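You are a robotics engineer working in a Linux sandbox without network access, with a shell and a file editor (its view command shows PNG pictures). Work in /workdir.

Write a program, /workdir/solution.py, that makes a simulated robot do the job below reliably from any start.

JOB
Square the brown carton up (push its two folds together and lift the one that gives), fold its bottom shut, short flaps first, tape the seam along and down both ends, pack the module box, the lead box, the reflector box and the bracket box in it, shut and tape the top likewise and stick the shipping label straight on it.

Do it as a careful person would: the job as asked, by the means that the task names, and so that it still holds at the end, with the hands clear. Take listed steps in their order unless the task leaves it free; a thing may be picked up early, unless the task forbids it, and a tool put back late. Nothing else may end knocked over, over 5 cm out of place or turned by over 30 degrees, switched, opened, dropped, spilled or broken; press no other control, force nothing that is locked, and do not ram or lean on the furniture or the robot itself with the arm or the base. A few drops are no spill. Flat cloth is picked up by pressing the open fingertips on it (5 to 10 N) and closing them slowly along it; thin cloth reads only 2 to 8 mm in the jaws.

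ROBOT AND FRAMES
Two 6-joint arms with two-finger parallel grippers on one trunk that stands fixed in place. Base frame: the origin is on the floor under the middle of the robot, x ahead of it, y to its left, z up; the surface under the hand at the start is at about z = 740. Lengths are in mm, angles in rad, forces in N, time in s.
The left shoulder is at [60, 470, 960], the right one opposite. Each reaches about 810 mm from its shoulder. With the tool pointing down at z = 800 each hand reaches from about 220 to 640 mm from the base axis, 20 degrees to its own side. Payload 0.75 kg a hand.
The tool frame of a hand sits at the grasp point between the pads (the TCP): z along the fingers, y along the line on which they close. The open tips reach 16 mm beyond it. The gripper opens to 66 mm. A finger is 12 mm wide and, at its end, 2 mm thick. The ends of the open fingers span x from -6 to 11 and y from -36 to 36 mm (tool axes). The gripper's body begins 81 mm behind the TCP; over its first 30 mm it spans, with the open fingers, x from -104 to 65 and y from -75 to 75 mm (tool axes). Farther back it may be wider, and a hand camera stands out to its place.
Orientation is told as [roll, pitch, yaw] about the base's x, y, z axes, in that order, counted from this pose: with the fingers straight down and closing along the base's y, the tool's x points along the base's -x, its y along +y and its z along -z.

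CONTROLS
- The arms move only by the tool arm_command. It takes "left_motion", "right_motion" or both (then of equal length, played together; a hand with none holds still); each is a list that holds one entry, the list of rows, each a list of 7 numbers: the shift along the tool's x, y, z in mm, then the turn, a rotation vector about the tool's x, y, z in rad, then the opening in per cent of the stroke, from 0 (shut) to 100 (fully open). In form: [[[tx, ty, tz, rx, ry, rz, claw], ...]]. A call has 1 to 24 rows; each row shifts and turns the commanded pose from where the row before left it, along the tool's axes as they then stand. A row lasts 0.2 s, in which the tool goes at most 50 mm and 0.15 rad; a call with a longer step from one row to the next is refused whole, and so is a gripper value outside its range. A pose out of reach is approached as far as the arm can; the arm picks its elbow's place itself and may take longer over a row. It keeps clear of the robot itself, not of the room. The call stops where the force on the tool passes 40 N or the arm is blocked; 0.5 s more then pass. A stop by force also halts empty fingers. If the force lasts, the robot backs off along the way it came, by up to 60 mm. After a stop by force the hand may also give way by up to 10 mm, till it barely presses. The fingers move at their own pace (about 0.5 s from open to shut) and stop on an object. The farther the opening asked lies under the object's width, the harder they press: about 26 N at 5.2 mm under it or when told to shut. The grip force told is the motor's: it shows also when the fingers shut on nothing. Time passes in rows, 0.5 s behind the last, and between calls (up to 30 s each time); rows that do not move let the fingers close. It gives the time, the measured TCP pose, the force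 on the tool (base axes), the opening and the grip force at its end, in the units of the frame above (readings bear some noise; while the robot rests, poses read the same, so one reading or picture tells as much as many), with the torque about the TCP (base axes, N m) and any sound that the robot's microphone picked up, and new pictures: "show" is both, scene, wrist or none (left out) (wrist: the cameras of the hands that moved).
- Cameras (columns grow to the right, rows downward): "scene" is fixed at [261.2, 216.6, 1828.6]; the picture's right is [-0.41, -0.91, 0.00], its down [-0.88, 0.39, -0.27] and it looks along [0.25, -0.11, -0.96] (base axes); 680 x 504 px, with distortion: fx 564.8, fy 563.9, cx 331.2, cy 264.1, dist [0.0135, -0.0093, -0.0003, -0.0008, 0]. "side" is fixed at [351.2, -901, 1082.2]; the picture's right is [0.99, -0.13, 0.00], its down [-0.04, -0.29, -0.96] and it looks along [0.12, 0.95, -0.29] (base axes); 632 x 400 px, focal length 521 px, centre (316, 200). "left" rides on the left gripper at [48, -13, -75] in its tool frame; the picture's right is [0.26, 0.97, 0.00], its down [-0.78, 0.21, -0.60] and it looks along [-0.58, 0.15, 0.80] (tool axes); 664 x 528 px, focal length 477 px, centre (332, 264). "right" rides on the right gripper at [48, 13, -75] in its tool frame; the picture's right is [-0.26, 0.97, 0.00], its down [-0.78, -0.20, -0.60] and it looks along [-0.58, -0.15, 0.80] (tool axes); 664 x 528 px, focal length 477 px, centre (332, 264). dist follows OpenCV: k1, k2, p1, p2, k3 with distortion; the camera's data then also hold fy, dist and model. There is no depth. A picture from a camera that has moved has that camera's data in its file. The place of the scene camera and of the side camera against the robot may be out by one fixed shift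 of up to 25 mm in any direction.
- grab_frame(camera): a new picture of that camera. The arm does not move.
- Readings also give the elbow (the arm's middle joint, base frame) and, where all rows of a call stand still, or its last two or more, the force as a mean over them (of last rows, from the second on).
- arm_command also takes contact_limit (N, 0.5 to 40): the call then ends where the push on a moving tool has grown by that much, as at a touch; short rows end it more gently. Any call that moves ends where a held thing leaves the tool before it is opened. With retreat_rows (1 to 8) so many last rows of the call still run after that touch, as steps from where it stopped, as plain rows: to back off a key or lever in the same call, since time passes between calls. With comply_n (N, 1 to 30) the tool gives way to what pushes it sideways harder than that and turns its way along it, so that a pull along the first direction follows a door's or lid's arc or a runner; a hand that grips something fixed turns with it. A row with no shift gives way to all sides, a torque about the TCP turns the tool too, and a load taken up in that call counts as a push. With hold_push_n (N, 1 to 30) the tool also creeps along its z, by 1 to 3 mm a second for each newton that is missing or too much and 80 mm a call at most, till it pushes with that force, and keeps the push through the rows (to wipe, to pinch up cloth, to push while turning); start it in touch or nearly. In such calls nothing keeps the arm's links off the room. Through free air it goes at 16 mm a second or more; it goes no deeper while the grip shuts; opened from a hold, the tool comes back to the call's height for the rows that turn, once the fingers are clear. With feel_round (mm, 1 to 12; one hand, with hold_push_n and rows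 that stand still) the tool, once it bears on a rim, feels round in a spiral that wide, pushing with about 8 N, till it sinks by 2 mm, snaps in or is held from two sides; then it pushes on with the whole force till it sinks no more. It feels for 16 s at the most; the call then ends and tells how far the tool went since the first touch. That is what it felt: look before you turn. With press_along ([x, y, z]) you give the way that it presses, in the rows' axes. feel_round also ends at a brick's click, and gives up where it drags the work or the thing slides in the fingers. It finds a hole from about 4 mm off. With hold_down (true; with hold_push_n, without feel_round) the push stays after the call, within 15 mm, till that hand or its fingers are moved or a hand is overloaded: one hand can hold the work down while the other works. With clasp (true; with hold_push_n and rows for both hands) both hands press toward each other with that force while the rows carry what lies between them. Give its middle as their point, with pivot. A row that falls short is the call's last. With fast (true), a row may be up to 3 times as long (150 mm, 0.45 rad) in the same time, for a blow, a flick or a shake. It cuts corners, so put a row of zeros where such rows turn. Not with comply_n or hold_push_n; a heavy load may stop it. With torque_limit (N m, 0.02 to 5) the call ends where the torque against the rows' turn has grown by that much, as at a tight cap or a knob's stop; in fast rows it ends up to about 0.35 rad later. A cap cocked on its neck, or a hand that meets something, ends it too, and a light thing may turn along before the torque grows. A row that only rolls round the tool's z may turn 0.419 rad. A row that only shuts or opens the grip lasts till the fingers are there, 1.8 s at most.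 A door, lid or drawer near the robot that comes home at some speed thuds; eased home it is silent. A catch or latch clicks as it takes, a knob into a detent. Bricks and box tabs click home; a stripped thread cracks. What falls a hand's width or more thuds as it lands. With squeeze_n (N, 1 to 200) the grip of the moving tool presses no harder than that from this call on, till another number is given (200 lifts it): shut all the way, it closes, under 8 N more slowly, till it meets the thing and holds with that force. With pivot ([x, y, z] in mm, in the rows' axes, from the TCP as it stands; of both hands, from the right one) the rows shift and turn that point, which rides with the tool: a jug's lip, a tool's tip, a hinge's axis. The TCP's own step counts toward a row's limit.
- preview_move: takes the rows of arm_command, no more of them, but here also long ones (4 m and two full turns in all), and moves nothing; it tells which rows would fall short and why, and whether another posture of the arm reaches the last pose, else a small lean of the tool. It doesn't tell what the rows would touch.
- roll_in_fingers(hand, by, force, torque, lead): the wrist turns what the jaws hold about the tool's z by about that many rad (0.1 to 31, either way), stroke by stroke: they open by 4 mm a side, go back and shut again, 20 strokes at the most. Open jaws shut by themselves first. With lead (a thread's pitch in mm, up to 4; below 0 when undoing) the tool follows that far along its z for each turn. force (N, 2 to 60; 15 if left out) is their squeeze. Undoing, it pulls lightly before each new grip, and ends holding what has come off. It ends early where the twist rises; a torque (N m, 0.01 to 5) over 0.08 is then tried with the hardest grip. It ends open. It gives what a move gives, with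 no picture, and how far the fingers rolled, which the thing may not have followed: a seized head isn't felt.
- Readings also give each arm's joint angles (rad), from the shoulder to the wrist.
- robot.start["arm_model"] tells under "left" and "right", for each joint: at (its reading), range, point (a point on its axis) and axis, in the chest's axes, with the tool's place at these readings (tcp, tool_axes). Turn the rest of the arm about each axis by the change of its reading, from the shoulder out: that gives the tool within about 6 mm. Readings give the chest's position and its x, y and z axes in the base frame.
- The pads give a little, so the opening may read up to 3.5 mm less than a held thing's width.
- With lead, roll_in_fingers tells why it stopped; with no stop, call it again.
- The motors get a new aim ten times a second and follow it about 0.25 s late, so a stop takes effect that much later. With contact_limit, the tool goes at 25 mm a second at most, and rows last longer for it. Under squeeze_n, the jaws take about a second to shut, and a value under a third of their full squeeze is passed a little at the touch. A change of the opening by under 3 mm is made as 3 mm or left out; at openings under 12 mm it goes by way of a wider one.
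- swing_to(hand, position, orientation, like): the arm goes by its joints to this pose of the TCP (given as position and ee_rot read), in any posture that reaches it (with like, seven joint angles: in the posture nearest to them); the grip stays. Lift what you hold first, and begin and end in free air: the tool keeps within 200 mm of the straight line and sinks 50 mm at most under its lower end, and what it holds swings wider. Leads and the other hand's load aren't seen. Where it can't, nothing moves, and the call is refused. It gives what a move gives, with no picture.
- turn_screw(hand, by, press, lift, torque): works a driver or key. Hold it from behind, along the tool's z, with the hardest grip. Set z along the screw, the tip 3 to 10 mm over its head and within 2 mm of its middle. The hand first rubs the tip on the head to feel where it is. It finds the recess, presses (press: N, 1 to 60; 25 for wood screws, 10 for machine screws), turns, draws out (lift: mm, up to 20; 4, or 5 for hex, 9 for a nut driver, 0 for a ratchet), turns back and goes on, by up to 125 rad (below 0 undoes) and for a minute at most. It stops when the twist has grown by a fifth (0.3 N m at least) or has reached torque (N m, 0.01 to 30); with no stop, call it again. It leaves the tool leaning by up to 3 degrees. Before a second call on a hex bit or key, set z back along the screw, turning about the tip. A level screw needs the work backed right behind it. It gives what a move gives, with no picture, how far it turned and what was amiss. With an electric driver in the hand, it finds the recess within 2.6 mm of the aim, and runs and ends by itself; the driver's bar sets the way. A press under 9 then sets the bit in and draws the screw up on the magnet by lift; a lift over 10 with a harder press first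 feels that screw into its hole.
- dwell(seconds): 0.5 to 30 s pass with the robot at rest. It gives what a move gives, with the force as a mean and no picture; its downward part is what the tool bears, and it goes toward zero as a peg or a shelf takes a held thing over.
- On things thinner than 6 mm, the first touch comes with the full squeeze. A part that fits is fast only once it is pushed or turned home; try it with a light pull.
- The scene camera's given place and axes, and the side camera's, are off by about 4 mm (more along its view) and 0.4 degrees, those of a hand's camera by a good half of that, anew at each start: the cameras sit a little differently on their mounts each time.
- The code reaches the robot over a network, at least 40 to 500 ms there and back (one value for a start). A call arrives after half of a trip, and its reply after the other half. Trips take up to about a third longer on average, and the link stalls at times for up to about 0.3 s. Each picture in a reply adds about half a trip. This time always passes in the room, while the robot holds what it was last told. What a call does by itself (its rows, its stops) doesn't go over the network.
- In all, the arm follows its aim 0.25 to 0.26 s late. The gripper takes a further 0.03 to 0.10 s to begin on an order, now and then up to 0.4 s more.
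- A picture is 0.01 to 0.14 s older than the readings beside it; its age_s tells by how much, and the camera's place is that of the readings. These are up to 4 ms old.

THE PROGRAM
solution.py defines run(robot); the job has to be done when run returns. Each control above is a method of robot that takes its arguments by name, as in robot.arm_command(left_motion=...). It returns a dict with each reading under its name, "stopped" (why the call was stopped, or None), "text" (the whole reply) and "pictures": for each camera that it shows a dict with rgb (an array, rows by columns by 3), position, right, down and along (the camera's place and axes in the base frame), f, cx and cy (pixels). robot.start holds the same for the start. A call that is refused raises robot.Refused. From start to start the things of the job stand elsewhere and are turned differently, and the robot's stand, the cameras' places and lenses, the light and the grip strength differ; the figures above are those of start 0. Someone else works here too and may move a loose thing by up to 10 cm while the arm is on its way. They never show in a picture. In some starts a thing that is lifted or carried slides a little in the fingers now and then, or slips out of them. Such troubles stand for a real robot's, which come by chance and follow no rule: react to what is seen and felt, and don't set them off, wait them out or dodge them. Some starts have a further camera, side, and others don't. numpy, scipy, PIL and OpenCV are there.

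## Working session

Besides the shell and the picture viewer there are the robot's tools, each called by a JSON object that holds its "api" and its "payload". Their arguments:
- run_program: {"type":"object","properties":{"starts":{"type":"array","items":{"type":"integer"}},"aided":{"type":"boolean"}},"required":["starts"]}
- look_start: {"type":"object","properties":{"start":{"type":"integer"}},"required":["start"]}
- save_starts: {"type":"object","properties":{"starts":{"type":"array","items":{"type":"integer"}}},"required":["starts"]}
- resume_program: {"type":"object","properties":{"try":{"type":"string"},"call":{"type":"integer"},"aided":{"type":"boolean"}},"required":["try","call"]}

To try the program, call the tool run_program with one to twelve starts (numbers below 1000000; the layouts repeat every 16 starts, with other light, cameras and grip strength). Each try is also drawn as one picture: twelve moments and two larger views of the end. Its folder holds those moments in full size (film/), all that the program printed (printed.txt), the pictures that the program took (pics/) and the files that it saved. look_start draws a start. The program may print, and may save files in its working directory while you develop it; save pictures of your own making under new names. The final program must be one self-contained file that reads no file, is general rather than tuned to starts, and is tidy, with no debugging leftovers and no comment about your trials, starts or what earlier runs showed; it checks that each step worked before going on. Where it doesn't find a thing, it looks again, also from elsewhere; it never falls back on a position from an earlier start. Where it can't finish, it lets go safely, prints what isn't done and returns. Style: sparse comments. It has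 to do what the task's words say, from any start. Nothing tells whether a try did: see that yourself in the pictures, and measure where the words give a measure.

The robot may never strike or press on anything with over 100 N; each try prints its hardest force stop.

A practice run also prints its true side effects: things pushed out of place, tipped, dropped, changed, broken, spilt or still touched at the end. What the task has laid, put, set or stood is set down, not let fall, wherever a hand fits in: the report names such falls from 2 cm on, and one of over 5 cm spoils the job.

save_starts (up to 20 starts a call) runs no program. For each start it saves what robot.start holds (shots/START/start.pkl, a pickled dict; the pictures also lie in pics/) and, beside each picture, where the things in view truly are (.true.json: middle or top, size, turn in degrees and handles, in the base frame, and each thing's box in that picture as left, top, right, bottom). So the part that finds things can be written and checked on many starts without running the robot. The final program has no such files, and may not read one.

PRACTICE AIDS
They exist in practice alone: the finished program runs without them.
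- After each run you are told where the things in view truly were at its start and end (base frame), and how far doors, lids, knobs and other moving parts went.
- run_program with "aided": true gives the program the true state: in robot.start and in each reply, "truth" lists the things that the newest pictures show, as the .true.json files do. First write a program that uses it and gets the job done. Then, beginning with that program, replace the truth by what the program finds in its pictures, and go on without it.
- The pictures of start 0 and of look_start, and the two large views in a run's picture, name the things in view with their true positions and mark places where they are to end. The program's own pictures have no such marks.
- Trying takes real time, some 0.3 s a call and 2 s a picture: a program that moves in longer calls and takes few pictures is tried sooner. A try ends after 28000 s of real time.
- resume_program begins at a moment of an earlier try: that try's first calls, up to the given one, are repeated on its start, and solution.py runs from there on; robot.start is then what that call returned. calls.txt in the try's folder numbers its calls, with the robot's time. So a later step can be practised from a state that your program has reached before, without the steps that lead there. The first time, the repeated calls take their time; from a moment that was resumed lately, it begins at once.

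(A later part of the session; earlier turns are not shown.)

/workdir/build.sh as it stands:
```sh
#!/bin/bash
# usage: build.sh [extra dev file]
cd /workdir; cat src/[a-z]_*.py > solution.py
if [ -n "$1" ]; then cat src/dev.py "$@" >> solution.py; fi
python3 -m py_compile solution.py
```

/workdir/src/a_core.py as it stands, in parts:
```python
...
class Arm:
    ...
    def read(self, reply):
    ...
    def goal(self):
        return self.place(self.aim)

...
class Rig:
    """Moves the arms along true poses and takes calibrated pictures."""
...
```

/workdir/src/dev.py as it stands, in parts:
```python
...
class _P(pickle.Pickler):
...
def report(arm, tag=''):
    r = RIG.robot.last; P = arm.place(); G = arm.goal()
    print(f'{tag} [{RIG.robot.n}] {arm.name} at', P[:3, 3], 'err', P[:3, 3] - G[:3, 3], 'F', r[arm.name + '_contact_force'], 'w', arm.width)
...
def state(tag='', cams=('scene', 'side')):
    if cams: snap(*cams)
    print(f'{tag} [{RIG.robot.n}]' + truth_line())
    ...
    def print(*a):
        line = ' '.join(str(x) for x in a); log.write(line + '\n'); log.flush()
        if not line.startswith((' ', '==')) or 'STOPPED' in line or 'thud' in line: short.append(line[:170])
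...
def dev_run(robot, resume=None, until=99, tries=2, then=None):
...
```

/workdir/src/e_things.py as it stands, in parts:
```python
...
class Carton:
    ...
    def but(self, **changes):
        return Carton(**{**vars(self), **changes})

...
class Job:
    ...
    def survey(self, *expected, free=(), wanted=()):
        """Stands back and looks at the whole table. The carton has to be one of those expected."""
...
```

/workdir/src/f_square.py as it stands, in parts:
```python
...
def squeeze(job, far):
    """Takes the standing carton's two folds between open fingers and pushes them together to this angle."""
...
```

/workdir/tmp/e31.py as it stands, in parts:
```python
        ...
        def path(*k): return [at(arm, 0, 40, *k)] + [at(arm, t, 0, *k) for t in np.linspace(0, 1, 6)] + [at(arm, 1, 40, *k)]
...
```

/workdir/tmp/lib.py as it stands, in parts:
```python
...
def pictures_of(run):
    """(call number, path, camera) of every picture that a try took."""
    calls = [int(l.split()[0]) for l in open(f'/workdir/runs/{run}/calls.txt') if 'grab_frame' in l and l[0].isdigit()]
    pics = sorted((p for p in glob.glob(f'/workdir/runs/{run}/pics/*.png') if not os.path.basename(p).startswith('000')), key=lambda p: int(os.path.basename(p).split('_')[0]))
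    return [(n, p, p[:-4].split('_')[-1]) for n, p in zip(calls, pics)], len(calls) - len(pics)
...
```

```bash
cd /workdir && cat src/f_square.py
```

```text
# ---------------------------------------------------------------- squaring up

PIN_Y = -15.0


def lower_finger(azimuth, tilt, up, opening):
    """Axes and lower fingertip of a leaning hand that has one finger above the other."""
    return tool_axes(lean(azimuth, tilt), up * EZ), vec(3, -up * max(opening / 2 + 1.3, 2.25), 16)


def held_at(frame, point, finger):
    return frame @ tip_at(point, *finger)


def tip_of(arm, frame, finger):
    return apply(inv(frame) @ arm.place(), finger[1])


def feel_table(rig, frame, spots):
    """The heights at which fingertips read when they rest on the table; spots: {arm: (x, y, finger)}."""
    def light():
        return [arm for arm in spots if arm.force[2] < 17]

    for z, step in ((8, 12), (2, 3), (-0.5, 3), (-3, 3)):
        if light():
            rig.play({arm: line(arm.goal(), held_at(frame, (*spots[arm][:2], z), spots[arm][2]), step) for arm in light()})
    if light():
        rig.play({arm: [arm.goal()] * 2 for arm in light()}, loads={arm: [[(4 * EZ, spots[arm][2][1])]] * 2 for arm in spots})
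    heights = [tip_of(arm, frame, spot[2])[2] for arm, spot in spots.items()]
    check(np.abs(heights).max() < 7.5, "a fingertip has not come down on the table")
    return heights


def right_fold(angle):
    return vec(0, -LENGTH / 2 - WIDTH * np.cos(rad(angle)), WIDTH * np.sin(rad(angle)))


def under_fold(x, angle):
    """Where a fingertip bears on the lower wall, just inside the right fold."""
    slope = rad(max(angle, 42))
    return np.maximum(right_fold(angle) + (x, 13 * np.cos(slope), -13 * np.sin(slope)), (-np.inf, -np.inf, 0))


def plan_fold_grip(job, arm, frames):
    y = LENGTH / 2 if arm.side > 0 else right_fold(job.carton.angle)[1]
    options = []
    for x in (-30, -60, 0, 30, -90):
        for tilt in (14, 5, 24):
            for up in (1, -1):
                finger = lower_finger(-90 * arm.side, tilt, up, 0)
                spots = [(frames[0], 14, 70), *((F, 12, 0) for F in frames), (frames[-1], 10, 70)]
                poses = [held_at(F, (x, y + arm.side * out, z), finger) for F, out, z in spots]
                options.append((abs(x + 30) / 60 + abs(tilt - 14) / 30, poses[:2] + through(poses[1:-1]) + poses[-1:], (x, y, finger)))
    return rate(arm, options, SHUT_HAND, job.solids(), 14)


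def plan_pin(job, F):
    options = []
    for azimuth in (0, -10):
        for up in (1, -1):
            steep, flat = (lower_finger(azimuth, tilt, up, 0) for tilt in (30, 47))
            poses = [held_at(F, (x, PIN_Y, z), finger) for x, z, finger in
                     ((-138, 50, steep), (-138, 0, steep), (-123, 4, flat), (-140, 20, flat))]
            options.append((-azimuth / 10 - up / 4, poses, (steep, flat)))
    return rate(job.rig.left, options, SHUT_HAND, job.solids(), 10)


def plan_lift(job, F):
    options = []
    for x in (-105, -85):
        for azimuth in (90, 75, 60):
            for tilt in (42, 36):
                for up in (1, -1):
                    finger = lower_finger(azimuth, tilt, up, STROKE)
                    spots = [(x, -268, 70), (x, -268, 0)] + [under_fold(x, a) for a in (2, 20, 45, 70, 90, 112)]
                    cost = (x + 105) / 30 + (90 - azimuth) / 40 + (42 - tilt) / 12 - up / 10
                    options.append((cost, [held_at(F, spot, finger) for spot in spots], (x, finger)))
    return rate(job.rig.right, options, OPEN_HAND, job.solids(), 14)


def plan_stand(job, lying):
    """A hand's way from the pinch on the upper flap till the carton stands on its top flaps."""
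    F = lying.place
    standing = lying.but(place=planar(max(420, job.edge + 110), F[1, 3] - 40, rad(-91)), lying=False)
    first, last = (carton.frame() @ pose((0, 0, RIM_X + z)) for carton, z in ((lying, 0), (standing, 2)))
    way = [shifted(blend(first, last, t), (20 * np.sin(np.pi * t) ** 0.5 + 45 * np.sin(np.pi * t)) * EZ)
           for t in np.linspace(0, 1, 13)[2:-1]] + [last]
    rim = apply(lying.flap(0, 0), (0, 0, FLAP - 20))
    check(room([pose()], standing.bulk().points(), job.solids()) > 5, "there is no room to stand the carton up")

    def plan(arm):
        options = []
        for azimuth in (30, 20, 40, 10, 0):
            for shift in (20, 50, -10):
                for up in (1, -1):
                    pinch = pose(rim + arm.side * shift * F[:3, 1], F[:3, :3] @ tool_axes(lean(-arm.side * azimuth, 90), up * EZ))
                    pitched = nudged(pinch, np.r_[0, 0, 0, F[:3, 1] * rad(12)])
                    poses = [pitched @ pose((0, 0, -50)), pitched] + [T @ inv(first) @ pinch for T in way]
                    poses.append(poses[-1] @ pose((0, 0, -50)))
                    options.append((abs(azimuth - 30) / 40 + abs(shift - 20) / 60, poses, poses))
        cost, poses, posture = rate(arm, options, OPEN_HAND, job.solids() + [TOP])
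        return cost, (cost, arm, standing, poses, posture)

    return cheapest(plan, [(0, job.rig.left), (0.3, job.rig.right)])


def plan_flat_place(job):
    """Where the flat carton has to lie for both hands to open it and stand it up."""
    here = job.carton.place
    rim = inv(here) @ job.carton.bulk().T
    points = apply(rim, block(*[(-half, half) for half in job.carton.bulk().size / 2], 18))
    least = min(8.0, room([here], points, job.solids()) - 2)
    candidates = [(0.0, [here])] if 455 < here[0, 3] < 490 and abs(heading(here)) < rad(8) else []
    for x, y, yaw in product((468, 462, 478), here[1, 3] + np.arange(-90, 91, 15), (0, 6, -6, -11)):
        F = planar(x, y, rad(yaw))
        spare = room([F], points, job.solids())
        for way in ([here, F], [here, planar(here[0, 3], y, heading(here)), F]):
            if spare > least and room(through(way, 15, 0.05), points, job.solids()) > least:
                candidates.append((0.1 * len(way) + abs(x - 468) / 30 + abs(y - 60) / 200 + abs(yaw) / 10
                                   + 2 * max(0, 1 - spare / 30) ** 2, way))
                break

    def plan(way):
        F = way[-1]
        cost = plan_pin(job, F)[0] + plan_lift(job, F)[0] + plan_stand(job, job.carton.but(place=F, angle=46))[0] / 2
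        grips = [plan_fold_grip(job, arm, way) for arm in job.rig.arms if way[1:]]
        cost += sum(grip[0] for grip in grips) / 2
        return cost, (cost, way, [grip[1:] for grip in grips])

    return cheapest(plan, candidates)


def slide_flat(job):
    """Takes the flat carton between the fingertips by its two folds and slides it to where it is opened."""
    rig = job.rig
    _, way, plans = with_room(job, plan_flat_place, 2.0)
    if not plans:
        return
    here, target = way[0], way[-1]
    grips = {arm: grip for arm, (grip, _) in zip(rig.arms, plans)}
    for arm, (_, posture) in zip(rig.arms, plans):
        job.go(arm, posture, 0)
    job.glance()
    heights = feel_table(rig, here, {arm: (x, y + 14 * arm.side, finger) for arm, (x, y, finger) in grips.items()})

    def both(F, out, up):
        return {arm: held_at(F, (x, y + arm.side * out, z + up), finger)
                for (arm, (x, y, finger)), z in zip(grips.items(), heights)}

    def go(F, out, up, step):
        rig.play({arm: line(arm.goal(), T, step) for arm, T in both(F, out, up).items()})

    go(here, 14, 1, 3)
    go(here, -2, 1, 3)
    out = max(-2.0, (rig.left.miss() - rig.right.miss()) @ here[:3, 1] / 2 - 6)
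    go(here, out, 1, 3)
    job.carton.place = target
    rig.play({arm: [both(F, out, 1)[arm] for F in through(way, 6, 0.025)] for arm in rig.arms})
    go(target, 10, 1, 4)
    go(target, 10, 70, 15)


def pin_flap(rig, F, finger, table):
    """Presses the left fingertips on the strip of the lower flap that stands out under the upper one."""
    arm = rig.left
    for x in (-123.5, -122, -125, -120.5):
        rig.move(arm, held_at(F, (-138, PIN_Y, table + 8), finger), held_at(F, (-135, PIN_Y, table + 6), finger), step=4)
        rig.settle(arm, within=0.8)
        rig.move(arm, held_at(F, (x - 1.5, PIN_Y, table + 5.5), finger), step=2)
        rig.move(arm, held_at(F, (x, PIN_Y, table + 2), finger), step=1.5)
        arm.load = [(14 * EZ, finger[1])]
        rig.play({arm: [arm.goal()] * 2})
        if 1.3 < tip_of(arm, F, finger)[2] - table < 5.2:
            return x
        arm.load = []
        rig.move(arm, shifted(arm.goal(), 12 * EZ), step=4)
    raise Failed("the fingertips do not get onto the lower flap")


def lift_fold(job):
    """Holds the lower wall down, lifts the right fold and pushes it toward the left one till the creases give."""
    rig = job.rig
    left, right = rig.arms
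    seen = job.sight_carton(job.overlook(left, apply(job.carton.place, (-60, -50, 0))), [job.carton])
    check(seen and apart(seen.place, job.carton.place)[0] < 25, "the flat carton is not where it was slid")
    job.carton, F = seen, seen.place
    _, (steep, flat), pin_posture = plan_pin(job, F)
    _, (x, finger), lift_posture = plan_lift(job, F)
    job.go(left, pin_posture, 0)
    job.go(right, lift_posture, STROKE)
    job.glance()
    pin_table, table = feel_table(rig, F, {left: (-138, PIN_Y, steep), right: (x, -268, finger)})
    pinned = pin_flap(rig, F, steep, pin_table)

    def lift(*angles):
        rig.play({right: [held_at(F, under_fold(x, a) + table * EZ, finger) for a in angles]})

    def leave(angles):
        if len(angles):
            lift(*angles)
        rig.move(right, shifted(right.goal(), F[:3, :3] @ (0, -45, 0)), shifted(right.goal(), F[:3, :3] @ (0, -60, 90)), step=15)

    def unpin():
        left.load = []
        rig.move(left, shifted(left.goal(), 8 * EZ), step=4)
        rig.move(left, *(shifted(left.goal(), F[:3, :3] @ d) for d in ((-15, 0, 6), (-28, 0, 30), (-28, 0, 120))), step=12)

    rig.move(right, held_at(F, (x, -266, table + 0.5), finger), held_at(F, under_fold(x, 2) + table * EZ, finger), step=2)
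    lift(*range(3, 13))
    left.load = [(11 * EZ, steep[1])]
    rig.move(left, held_at(F, (pinned + 1, PIN_Y, pin_table + 2), flat), step=2, turn=0.03)
    lift(*range(13, 25))
    seen = job.sight_carton(rig.look(right), [job.carton.but(angle=22.0)], ("angle",), wide=False)
    if not (seen and seen.angle > 17 and np.all(np.abs(apply(inv(F), seen.place[:3, 3])) < (14, 8, 1))):
        lift(*range(22, 1, -2))
        rig.move(right, held_at(F, (x, -268, table + 2), finger), held_at(F, (x, -268, 70), finger), step=8)
        unpin()
        raise Failed("the fold has not given")
    job.carton.angle = 46.0
    lift(*range(26, 113, 3), *range(106, 62, -6))
    unpin()
    leave(range(60, 35, -5))


def open_flat(job):
    job.survey(job.carton, job.carton.but(angle=2.0), job.carton.but(angle=40.0), free=("angle",))
    if job.carton.angle < 35:
        if job.carton.angle < 4:
            job.survey(job.carton.but(angle=2.0))
        slide_flat(job)
        lift_fold(job)
        job.survey(free=("angle",))
        check(job.carton.angle > 35, "the carton has fallen flat again")


def stand_up(job):
    """Pinches the upper flap and stands the carton on its top flaps."""
    rig = job.rig
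    if job.carton.lying:
        _, arm, standing, poses, posture = with_room(job, lambda job: plan_stand(job, job.carton))
        expected = [standing.but(angle=57.0), job.carton]
        job.go(arm, posture, STROKE)
        job.glance()
        rig.move(arm, poses[1], step=15)
        try:
            check(rig.grip(arm, 0) < 12, "the fingers have not met the flap")
            rig.move(arm, *poses[2:-1], step=15, turn=0.08)
            job.carton = expected[0]
        finally:
            rig.grip(arm, 50)
            rig.move(arm, arm.goal() @ pose((0, 0, -50)))
            job.survey(*expected, free=("angle",))
    check(not job.carton.lying, "the carton does not stand")


def diagonal_of(angle):
    """The azimuth of the diagonal through the folds, against the seam."""
    return azimuth_of(Carton(None, angle=angle).corner(0))


def squeezed(carton, goal, angle, t):
    """The carton at this angle and a share t of its way to the goal, led by its two folds."""
    middle = carton.place[:2, 3]
    diagonal = (np.degrees(heading(carton.place)) + diagonal_of(carton.angle)) % 180
    yaw = diagonal + t * (103 - diagonal) - diagonal_of(angle)
    return carton.but(place=planar(*(middle + t * (goal - middle)), rad(yaw)), angle=angle)


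def round_fold(arm, carton, out, opening, tilt, roll):
    """Open fingers astride the fold on this arm's side."""
    half, inward = rad(carton.angle / 2), 180 + carton.angle / 2
    depth = opening / 2 / np.tan(half) - CARD_THICK / np.sin(half) - 2.5 - out
    point = carton.corner(0) + depth * lean(inward, 90) + 160 * EZ
    return carton.place @ pose(R=rot_z(np.pi * (arm.side < 0))) @ tip_at(point, stance(inward, tilt, roll))


def snug(angle):
    """Fingers set wide would wedge a sharp fold shut."""
    return np.clip(4 * round(6 * np.tan(rad(angle / 2))), 16, 40)


def plan_squeeze(job, far):
    """The open tube is too limp to be turned by its walls, so the squeeze also takes it to where its flaps are folded."""
    carton = job.carton

    def plan(goal):
        way = [squeezed(carton, goal, angle, t) for t, angle in [*np.linspace((0, carton.angle), (1, far), 6), (1, 90.0)]]
        check(sweep_room(job, way[1:]) > min(5.0, sweep_room(job, way[:1]) - 2), "there is no room to square the carton")
        plan_flaps(job, way[-1], SHORT)
        keys = list(zip(way, [36, 0, 0, 0, 0, 0, 45]))
        rated = {arm: rate(arm, [(abs(tilt - 65) / 20 + (roll == 0) / 4,
                                  [round_fold(arm, now, out, snug(now.angle), tilt, roll) for now, out in keys], (tilt, roll))
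                                 for tilt in (65, 55) for roll in (180, 0)], OPEN_HAND, job.solids()) for arm in job.rig.arms}
        cost = sum(cost for cost, _, _ in rated.values()) / 4
        return cost, (cost, goal, rated)

    return cheapest(plan, [(abs(y - carton.place[1, 3]) / 150 + max(0, abs(y - 40) - 50) / 50 + abs(dx) / 50, vec(max(400, job.edge + 100) + dx, y))
                           for y in range(-60, 121, 15) for dx in (0, -20, 20)])


def squeeze(job, far):
    """Takes the standing carton's two folds between open fingers and pushes them together to this angle."""
    _, goal, plans = with_room(job, lambda job: plan_squeeze(job, far))
    rig, carton, first = job.rig, job.carton, job.carton.angle
    closing = [(first, 0, out, snug(first)) for out in (28, 21, 14, 8, 4, 4, 4, 4, 0)]
    pushing = [(angle, t, 0, snug(angle)) for t, angle in np.linspace((0, first), (1, far), 22)[1:]]
    easing = [(angle, 1, 0, 40) for angle in (far, *np.arange(far, 80, -4))] + [(82, 1, 20, 40), (82, 1, 45, 40)]
    for arm, (_, _, posture) in plans.items():
        job.go(arm, posture, 44)
    job.glance()
    job.carton = squeezed(carton, goal, 90.0, 1)
    steps = closing + pushing + easing
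    ways = {arm: [round_fold(arm, squeezed(carton, goal, angle, t), out, opening, *hold) for angle, t, out, opening in steps]
            for arm, (_, hold, _) in plans.items()}
    openings = [44] * 5 + [step[3] for step in steps[5:]]
    for k in (0, *range(len(closing), len(closing + pushing) + 1, 3)):
        rows = slice(k, {0: len(closing), len(closing + pushing): None}.get(k, k + 3))
        try:
            rig.play({arm: way[rows] for arm, way in ways.items()}, dict.fromkeys(rig.arms, openings[rows]))
        except Failed as stop:
            # A fold that widens comes loose in the fingers.
            check("left the tool" in str(stop), stop)


def ready_to_fold(job):
    try:
        return 87.5 < job.carton.angle < 96 and plan_flaps(job, job.carton, SHORT)
    except Failed:
        return False


def make_square(job):
    """Over-bends the creases, further each time, till the carton stays square."""
    far = 126.5
    job.survey(job.carton, job.carton.but(angle=60.0), free=("angle",))
    for _ in range(4):
        if ready_to_fold(job):
            return
        squeeze(job, far if job.carton.angle < 87.5 else 110.0)
        job.survey(free=("angle",))
        far = min(134.0, far + 0.6 * (90 - job.carton.angle))
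    check(abs(job.carton.angle - 90) < 8, "the carton does not stay square")
```

```bash
cd /workdir && python3 - <<'EOF'
exec(open('/workdir/tmp/lib.py').read())
for run in ('120_start99','120_start103'):
    P,_=pictures_of(run); print(run,[(n,os.path.basename(p)) for n,p,c in P if 55<n<215])
EOF
sed -n 147,158p runs/120_start99/calls.txt | cut -c1-260; sed -n 88,100p runs/120_start103/calls.txt | cut -c1-260; ls runs/120_start99 runs/120_start99/film; grep -h "survey \[1[2-9]" -A0 runs/119_start83/log.txt | cut -c1-150
```

```text
120_start99 [(56, '066_scene.png'), (57, '067_scene.png'), (58, '068_scene.png'), (59, '069_scene.png'), (68, '080_scene.png'), (84, '099_left.png'), (89, '105_scene.png'), (106, '125_right.png'), (121, '143_scene.png'), (128, '150_scene.png'), (138, '161_scene.png'), (139, '162_scene.png'), (146, '169_scene.png'), (162, '187_scene.png'), (169, '194_scene.png'), (183, '209_scene.png'), (190, '216_scene.png'), (204, '231_scene.png'), (211, '238_scene.png')]
120_start103 [(56, '066_scene.png'), (57, '067_scene.png'), (58, '068_scene.png'), (59, '069_scene.png'), (67, '079_scene.png'), (82, '097_left.png'), (88, '104_scene.png'), (107, '127_scene.png'), (108, '128_scene.png'), (116, '137_scene.png'), (131, '153_left.png'), (137, '160_scene.png'), (156, '181_scene.png'), (157, '182_scene.png'), (165, '191_scene.png'), (180, '207_left.png'), (186, '214_scene.png'), (201, '230_scene.png'), (202, '231_side.png')]
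147 208.0 s arm_command
148 210.2 s arm_command
149 212.1 s arm_command
150 213.3 s arm_command
151 215.0 s arm_command
152 216.7 s arm_command
153 218.4 s arm_command
154 220.1 s arm_command
155 222.7 s arm_command
156 224.4 s swing_to
157 226.2 s swing_to
158 228.0 s swing_to
88 112.6 s grab_frame
89 114.6 s arm_command
90 115.7 s arm_command
91 116.4 s arm_command
92 117.2 s arm_command
93 118.2 s arm_command
94 119.5 s arm_command
95 121.3 s arm_command
96 122.5 s arm_command
97 123.4 s arm_command
98 126.5 s arm_command
99 129.5 s arm_command
100 132.2 s arm_command
runs/120_start99:
calls.txt
ck_00_calibrate.pkl
ck_01_take_stock.pkl
ck_02_open_flat.pkl
ck_03_stand_up.pkl
ck_failed.pkl
film
film.png
log.txt
pics
printed.txt
solution.py

runs/120_start99/film:
00_0s.png
01_39s.png
02_87s.png
03_142s.png
04_195s.png
05_278s.png
06_368s.png
07_408s.png
08_453s.png
09_488s.png
10_586s.png
11_633s.png
  survey [136] [416. 137.] az -91 177 th 54 short 0 long 0 | true [([354.0, 182.0, 866.0], -91.0, 90)]
--
  survey [137] [416. 137.] az -91 177 th 54 short 0 long 0 | true [([354.0, 182.0, 866.0], -91.0, 90)]
--
  survey [158] [407.  99.] az 72 177 th 95 short 0 long 0 | true [([332.0, 119.0, 866.0], -108.0, 90)]
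--
  survey [159] [407.  99.] az 72 177 th 95 short 0 long 0 | true [([332.0, 119.0, 866.0], -108.0, 90)]
--
  survey [184] [407.  99.] az 73 177 th 90 short 88 long 0 | true [([333.0, 121.0, 866.0], -107.0, 90)]
```

View /workdir/runs/120_start99/film.png

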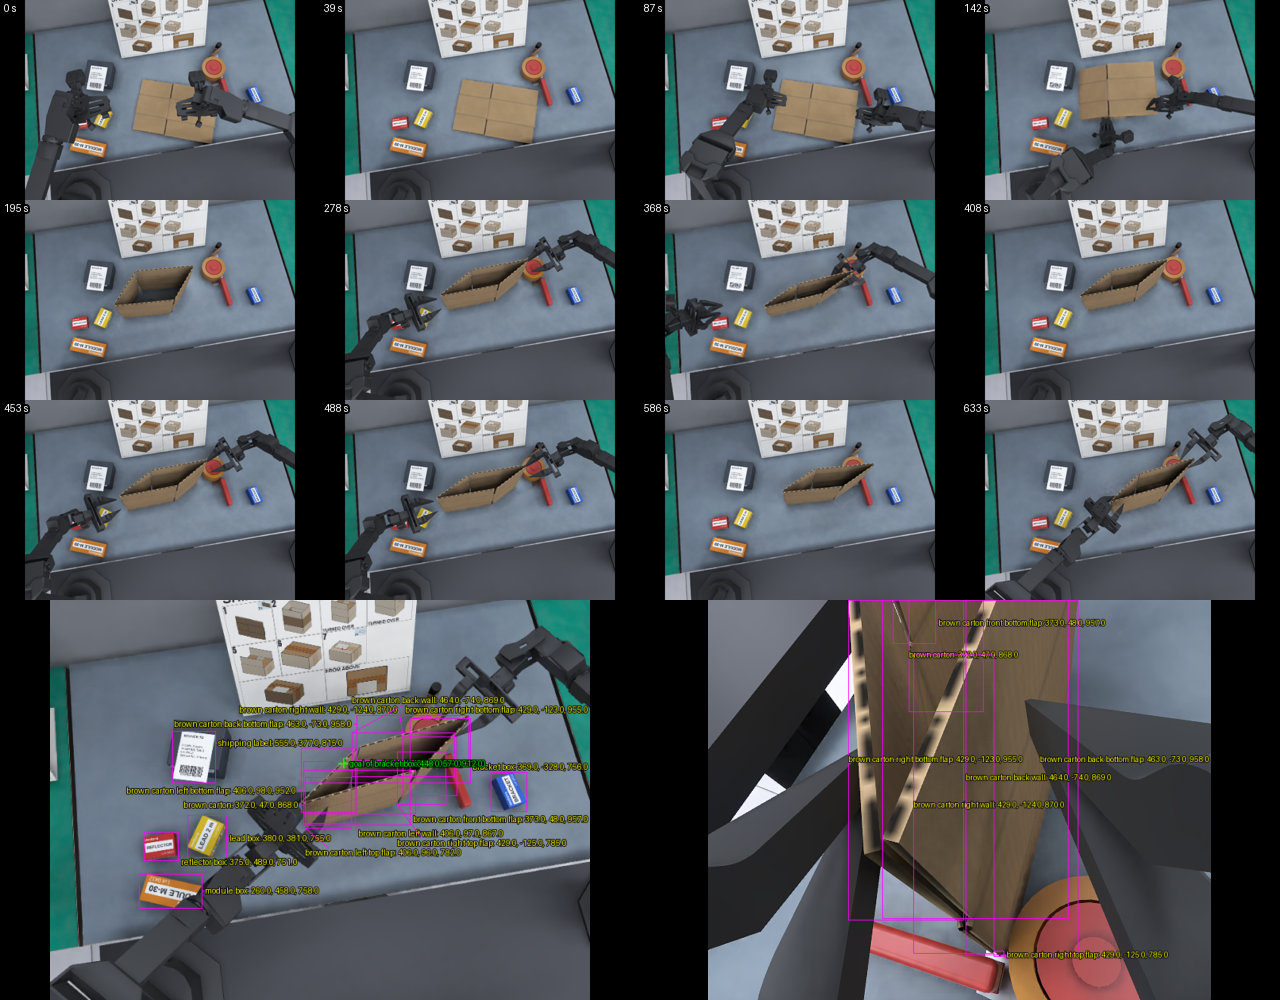

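```bash
cd /workdir && cat > tmp/x1.py <<'EOF'
_play = Rig.play
def play(rig, paths, openings=None, loads=None, **options):
    names = [f.name for f in traceback.extract_stack()]
    try: _play(rig, paths, openings, loads, **options)
    finally:
        if names[-2] == 'squeeze' and WATCH[0] < 10:
            WATCH[0] += 1; state('sq', ('scene', 'left', 'right'))
            for a in rig.arms: report(a)
        elif 'lift_fold' in names and 'go' not in names and WATCH[1] and len(list(paths)) == 1 and rig.right in paths and rig.right.goal()[2, 3] < 800:
            report(rig.right, names[-3])
            if rig.robot.last.get('stopped'): state('stop', ('scene', 'right', 'side'))
Rig.play = play
WATCH = [0, 0]
def run(robot):
    is103 = robot.start['pictures']['scene']['position'] is not None and any(t['name'] == 'module box' and abs(t['centre'][0] - 347) < 3 for t in robot.start['truth'])
    WATCH[1] = is103
    dev_run(robot, tries=1, until=2 if is103 else 3, then=None if is103 else lambda job: (job.survey(job.carton, job.carton.but(angle=60.0), free=('angle',)), squeeze(job, 126.5), job.survey(free=('angle',))))
EOF
./build.sh tmp/x1.py; grep -v "^  glance" runs/120_start104/log.txt | sed -n '/ck_06/,$p' | cut -c1-260; echo; grep -v "^  glance" runs/120_start106/log.txt | sed -n '/ck_11/,$p' | cut -c1-260
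```

```text
== ck_06_fold_long_flaps: call 216 t 633 cpu 23
  survey [223] [392. -12.] az -37 177 th 90 short 88 long 59 | true [([344.0, -73.0, 866.0], -37.0, 90)]
   #248 arm_command: heard: rip
   #255 arm_command: heard: rip
   #256 arm_command: heard: rip
   #260 arm_command: heard: rip
   #261 arm_command: heard: rip, rip, rip
   #274 arm_command: heard: rip, rip, rip
   #277 arm_command: heard: rip
   #279 arm_command: heard: rip
   #283 arm_command: heard: rip
   #285 arm_command: heard: snap
   gun centre in nominal gun frame [ 8.3 -3.1 -0.6] w 22.8 tilt 104
   #291 swing_to: heard: thud | stopped (right hand): the held thing left the tool; the commanded pose is now the measured one | STOPPED stopped (right hand): the held thing left the tool; the commanded pose is now the
tape seam: stopped (right hand): the held thing left the tool; the commanded pose is now the measured one
    misses left [-0.3  0.5 -0.4] F [-1.7, 1.2, 0.5] w 0.0 right [0. 0. 0.] F [-1.0, 0.2, -1.3] w 0.0
  survey [299] [391. -13.] az -37 177 th 90 short 88 long 94 | true [([342.0, -75.0, 866.0], -37.0, 90)] tape gun [ 686.1 -376.4  108.2]
slide home: the right hand finds no way to get there
    misses left [-1.5 -0.5 -0.9] F [2.7, 2.9, 2.4] w 0.0 right [ 0.  -0.4 -0.2] F [0.8, -1.1, -5.2] w 0.0
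relay gun: the right hand finds no way to get there
    misses left [-1.5 -0.5 -0.9] F [2.7, 2.9, 2.4] w 0.0 right [ 0.  -0.4 -0.2] F [0.8, -1.1, -5.2] w 0.0
draw gun: the right hand finds no way to get there
    misses left [-1.5 -0.5 -0.9] F [2.7, 2.9, 2.4] w 0.0 right [ 0.  -0.4 -0.2] F [0.8, -1.1, -5.2] w 0.0
  survey [300] [391. -13.] az -37 177 th 90 short 88 long 93 | true [([342.0, -75.0, 866.0], -37.0, 90)]
slide home: the right hand finds no way to get there
    misses left [-1.5 -0.5 -0.9] F [2.7, 2.9, 2.4] w 0.0 right [ 0.  -0.4 -0.2] F [0.8, -1.1, -5.2] w 0.0
relay gun: the right hand finds no way to get there
    misses left [-1.5 -0.5 -0.9] F [2.7, 2.9, 2.4] w 0.0 right [ 0.  -0.4 -0.2] F [0.8, -1.1, -5.2] w 0.0
draw gun: the right hand finds no way to get there
    misses left [-1.5 -0.5 -0.9] F [2.7, 2.9, 2.4] w 0.0 right [ 0.  -0.4 -0.2] F [0.8, -1.1, -5.2] w 0.0
  survey [301] [391. -13.] az -37 177 th 90 short 88 long 93 | true [([342.0, -75.0, 866.0], -37.0, 90)]
slide home: the right hand finds no way to get there
    misses left [-1.5 -0.5 -0.9] F [2.7, 2.9, 2.4] w 0.0 right [ 0.  -0.4 -0.2] F [0.8, -1.1, -5.2] w 0.0
relay gun: the right hand finds no way to get there
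    misses left [-1.5 -0.5 -0.9] F [2.7, 2.9, 2.4] w 0.0 right [ 0.  -0.4 -0.2] F [0.8, -1.1, -5.2] w 0.0
draw gun: the right hand finds no way to get there
    misses left [-1.5 -0.5 -0.9] F [2.7, 2.9, 2.4] w 0.0 right [ 0.  -0.4 -0.2] F [0.8, -1.1, -5.2] w 0.0
  survey [302] [391. -13.] az -37 177 th 90 short 88 long 94 | true [([342.0, -75.0, 866.0], -37.0, 90)]
slide home: the right hand finds no way to get there
    misses left [-1.5 -0.5 -0.9] F [2.7, 2.9, 2.4] w 0.0 right [ 0.  -0.4 -0.2] F [0.8, -1.1, -5.2] w 0.0
relay gun: the right hand finds no way to get there
    misses left [-1.5 -0.5 -0.9] F [2.7, 2.9, 2.4] w 0.0 right [ 0.  -0.4 -0.2] F [0.8, -1.1, -5.2] w 0.0
draw gun: the right hand finds no way to get there
    misses left [-1.5 -0.5 -0.9] F [2.7, 2.9, 2.4] w 0.0 right [ 0.  -0.4 -0.2] F [0.8, -1.1, -5.2] w 0.0
  survey [303] [391. -13.] az -37 177 th 90 short 88 long 93 | true [([342.0, -75.0, 866.0], -37.0, 90)]
slide home: the right hand finds no way to get there
    misses left [-1.5 -0.5 -0.9] F [2.7, 2.9, 2.4] w 0.0 right [ 0.  -0.4 -0.2] F [0.8, -1.1, -5.2] w 0.0
relay gun: the right hand finds no way to get there
    misses left [-1.5 -0.5 -0.9] F [2.7, 2.9, 2.4] w 0.0 right [ 0.  -0.4 -0.2] F [0.8, -1.1, -5.2] w 0.0
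draw gun: the right hand finds no way to get there
    misses left [-1.5 -0.5 -0.9] F [2.7, 2.9, 2.4] w 0.0 right [ 0.  -0.4 -0.2] F [0.8, -1.1, -5.2] w 0.0
  survey [304] [391. -13.] az -37 177 th 90 short 88 long 94 | true [([342.0, -75.0, 866.0], -37.0, 90)]
slide home: the right hand finds no way to get there
    misses left [-1.5 -0.5 -0.9] F [2.7, 2.9, 2.4] w 0.0 right [ 0.  -0.4 -0.2] F [0.8, -1.1, -5.2] w 0.0
relay gun: the right hand finds no way to get there
    misses left [-1.5 -0.5 -0.9] F [2.7, 2.9, 2.4] w 0.0 right [ 0.  -0.4 -0.2] F [0.8, -1.1, -5.2] w 0.0
draw gun: the right hand finds no way to get there
    misses left [-1.5 -0.5 -0.9] F [2.7, 2.9, 2.4] w 0.0 right [ 0.  -0.4 -0.2] F [0.8, -1.1, -5.2] w 0.0
  survey [305] [391. -13.] az -37 177 th 90 short 88 long 94 | true [([342.0, -75.0, 866.0], -37.0, 90)]
slide home: the right hand finds no way to get there
    misses left [-1.5 -0.5 -0.9] F [2.7, 2.9, 2.4] w 0.0 right [ 0.  -0.4 -0.2] F [0.8, -1.1, -5.2] w 0.0
relay gun: the right hand finds no way to get there
    misses left [-1.5 -0.5 -0.9] F [2.7, 2.9, 2.4] w 0.0 right [ 0.  -0.4 -0.2] F [0.8, -1.1, -5.2] w 0.0
draw gun: the right hand finds no way to get there
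    misses left [-1.5 -0.5 -0.9] F [2.7, 2.9, 2.4] w 0.0 right [ 0.  -0.4 -0.2] F [0.8, -1.1, -5.2] w 0.0
  survey [306] [391. -13.] az -37 177 th 90 short 88 long 93 | true [([342.0, -75.0, 866.0], -37.0, 90)]
== ck_07_tape_seam: call 318 t 791 cpu 35
  survey [324] [391. -13.] az -37 177 th 90 short 88 long 90 | true [([342.0, -75.0, 866.0], -37.0, 90)]
  survey [341] [393. -33.] az -11 177 th 90 short 88 long 90 | true [([375.0, -110.0, 866.0], -11.0, 90)]
  survey [362] [395. -32.] az -10 177 th 90 short 88 long 90 | true [([383.0, -110.0, 792.0], 169.0, 90)]
== ck_08_turn_over: call 363 t 872 cpu 37
  survey [364] [395. -33.] az -10 103 th 90 short 0 long -0 | true [([383.0, -110.0, 792.0], 169.0, 90)]
  survey [384] [391. -37.] az -9 103 th 90 short 0 long -58 | true [([380.0, -115.0, 792.0], 170.0, 90)]
== ck_09_spread_flaps: call 384 t 915 cpu 38
  survey [385] [391. -37.] az -9 103 th 90 short 0 long -58 | true [([380.0, -115.0, 792.0], 170.0, 90)]
   #394 arm_command: stopped in row 5 (left hand): the held thing left the tool; the commanded pose is now the measured one | STOPPED stopped in row 5 (left hand): the held thing left the tool; the commanded pose is now t
pack: stopped in row 5 (left hand): the held thing left the tool; the commanded pose is now the measured one
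    misses left [0. 0. 0.] F [2.3, -0.7, 0.8] w 0.0 right [-2.5  1.5 -1.6] F [-0.4, -0.3, -0.3] w 0.0
  survey [397] [391. -37.] az -9 103 th 90 short 0 long -58 | true [([380.0, -115.0, 792.0], 170.0, 90)] module box [359.4 291.4  64.3]
== ck_10_pack: call 428 t 974 cpu 40
  survey [429] [391. -37.] az -9 103 th 90 short 0 long -58 | true [([380.0, -115.0, 792.0], 170.0, 90)]
  survey [446] [394.  13.] az -33 103 th 90 short 0 long -58 | true [([353.0, -54.0, 792.0], 146.0, 90)]
== ck_11_shove_module: call 454 t 1020 cpu 42
  survey [458] [394.  13.] az -33 103 th 90 short 0 long -58 | true [([353.0, -54.0, 792.0], 146.0, 90)]
  survey [475] [ 395. -122.] az -16 103 th 90 short 0 long -58 | true [([374.0, -198.0, 792.0], 162.0, 90)]
  survey [487] [ 395. -123.] az -16 103 th 90 short 0 long -57 | true [([374.0, -198.0, 792.0], 162.0, 90)] lead box [420.5 115.5 -88.8]
  survey [507] [ 395. -123.] az -16 103 th 90 short 0 long -57 | true [([374.0, -198.0, 792.0], 162.0, 90)]
  survey [523] [395.  31.] az -15 103 th 90 short 0 long -57 | true [([377.0, -46.0, 792.0], 164.0, 90)]
== ck_12_pack: call 549 t 1174 cpu 54
  survey [550] [395.  30.] az -14 103 th 90 short 0 long -56 | true [([377.0, -46.0, 792.0], 164.0, 90)]
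== ck_13_pack: call 575 t 1208 cpu 56
  survey [576] [395.  29.] az -15 103 th 90 short 0 long -56 | true [([377.0, -46.0, 792.0], 164.0, 90)]
== ck_14_pack: call 603 t 1244 cpu 57
  survey [604] [395.  29.] az -14 103 th 90 short 0 long -56 | true [([377.0, -46.0, 792.0], 164.0, 90)]
  survey [622] [396.  -4.] az -51 103 th 90 short 0 long -56 | true [([337.0, -55.0, 792.0], 128.0, 90)]
== ck_15_fold_short_flaps: call 646 t 1492 cpu 61
  survey [653] [399.  -7.] az -51 103 th 90 short 88 long -56 | true [([340.0, -58.0, 792.0], 128.0, 90)]
fold long flaps: the right hand finds no way to get there
    misses left [-1.2 -1.8 -1. ] F [3.1, 3.8, 0.5] w 0.0 right [ 0.4  0.3 -0.3] F [4.9, -5.2, 3.2] w 0.0
  survey [654] [399.  -7.] az -51 103 th 90 short 88 long -56 | true [([340.0, -58.0, 792.0], 128.0, 90)]
fold long flaps: the right hand finds no way to get there
    misses left [-1.2 -1.8 -1. ] F [3.1, 3.8, 0.5] w 0.0 right [ 0.4  0.3 -0.3] F [4.9, -5.2, 3.2] w 0.0
  survey [655] [399.  -7.] az -51 103 th 90 short 88 long -56 | true [([340.0, -58.0, 792.0], 128.0, 90)]
fold long flaps: the right hand finds no way to get there
    misses left [-1.2 -1.8 -1. ] F [3.1, 3.8, 0.5] w 0.0 right [ 0.4  0.3 -0.3] F [4.9, -5.2, 3.2] w 0.0
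GAVE UP Failed('the right hand finds no way to get there') ['fold_long_flaps:2063', 'arrange:2171', 'with_room:1609', 'cheapest:531', 'cheapest:524', 'trial:1598', 'plan_aside:1588', 'cheapest:531', 'cheapest:524', 'plan:1564', 'plan_slide:1538', 'rate:509', '
== ck_failed: call 655 t 1501 cpu 136
end [657] | true [([340.0, -58.0, 792.0], 128.0, 90)]

== ck_11_shove_module: call 504 t 1104 cpu 52
  survey [508] [403.  14.] az -11 103 th 90 short 0 long -57 | true [([389.0, -58.0, 792.0], 169.0, 90)]
== ck_12_pack: call 531 t 1141 cpu 53
  survey [532] [402.  12.] az -11 103 th 90 short 0 long -57 | true [([389.0, -59.0, 792.0], 169.0, 90)]
  survey [548] [401.  -8.] az -14 103 th 90 short 0 long -57 | true [([383.0, -78.0, 792.0], 166.0, 90)]
== ck_13_pack: call 580 t 1210 cpu 56
  survey [581] [401.  -8.] az -14 103 th 90 short 0 long -56 | true [([383.0, -78.0, 792.0], 166.0, 90)]
pack: the right hand cannot reach [396. -25. 898.]
    misses left [-2.6 -1.9 -1.3] F [2.2, 1.8, 0.3] w 58.9 right [-0.  -1.2 -2.6] F [1.5, 1.1, 2.0] w 43.2
  survey [604] [401.  -8.] az -14 103 th 90 short 0 long -56 | true [([383.0, -78.0, 792.0], 166.0, 90)]
   #612 swing_to: stopped (right hand): the held thing left the tool; the commanded pose is now the measured one | STOPPED stopped (right hand): the held thing left the tool; the commanded pose is now the measured one
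pack: stopped (right hand): the held thing left the tool; the commanded pose is now the measured one
    misses left [-3.5 -2.2 -0.3] F [0.7, 0.9, 0.7] w 58.9 right [0. 0. 0.] F [1.1, -0.7, 3.0] w 0.0
  survey [614] [401.  -8.] az -14 103 th 90 short 0 long -56 | true [([383.0, -78.0, 792.0], 166.0, 90)] bracket box [ 415.7 -556.4   45.8]
pack: the right hand cannot reach [396. -25. 898.]
    misses left [-4.  -2.3 -0.6] F [0.8, 0.4, -0.1] w 58.9 right [-1.1 -1.7 -6.1] F [3.2, 5.4, 2.0] w 43.2
GAVE UP Failed('the right hand cannot reach [396. -25. 898.]') ['pack:2869', 'put_in:2855', 'move:344', 'play:315']
== ck_failed: call 631 t 1283 cpu 58
end [633] | true [401.  -3. 792.] az -15 axis [  0   0 100] th 89 bb=90 bt=-56 fb=90 ft=-58 lb=90 rb=90
```

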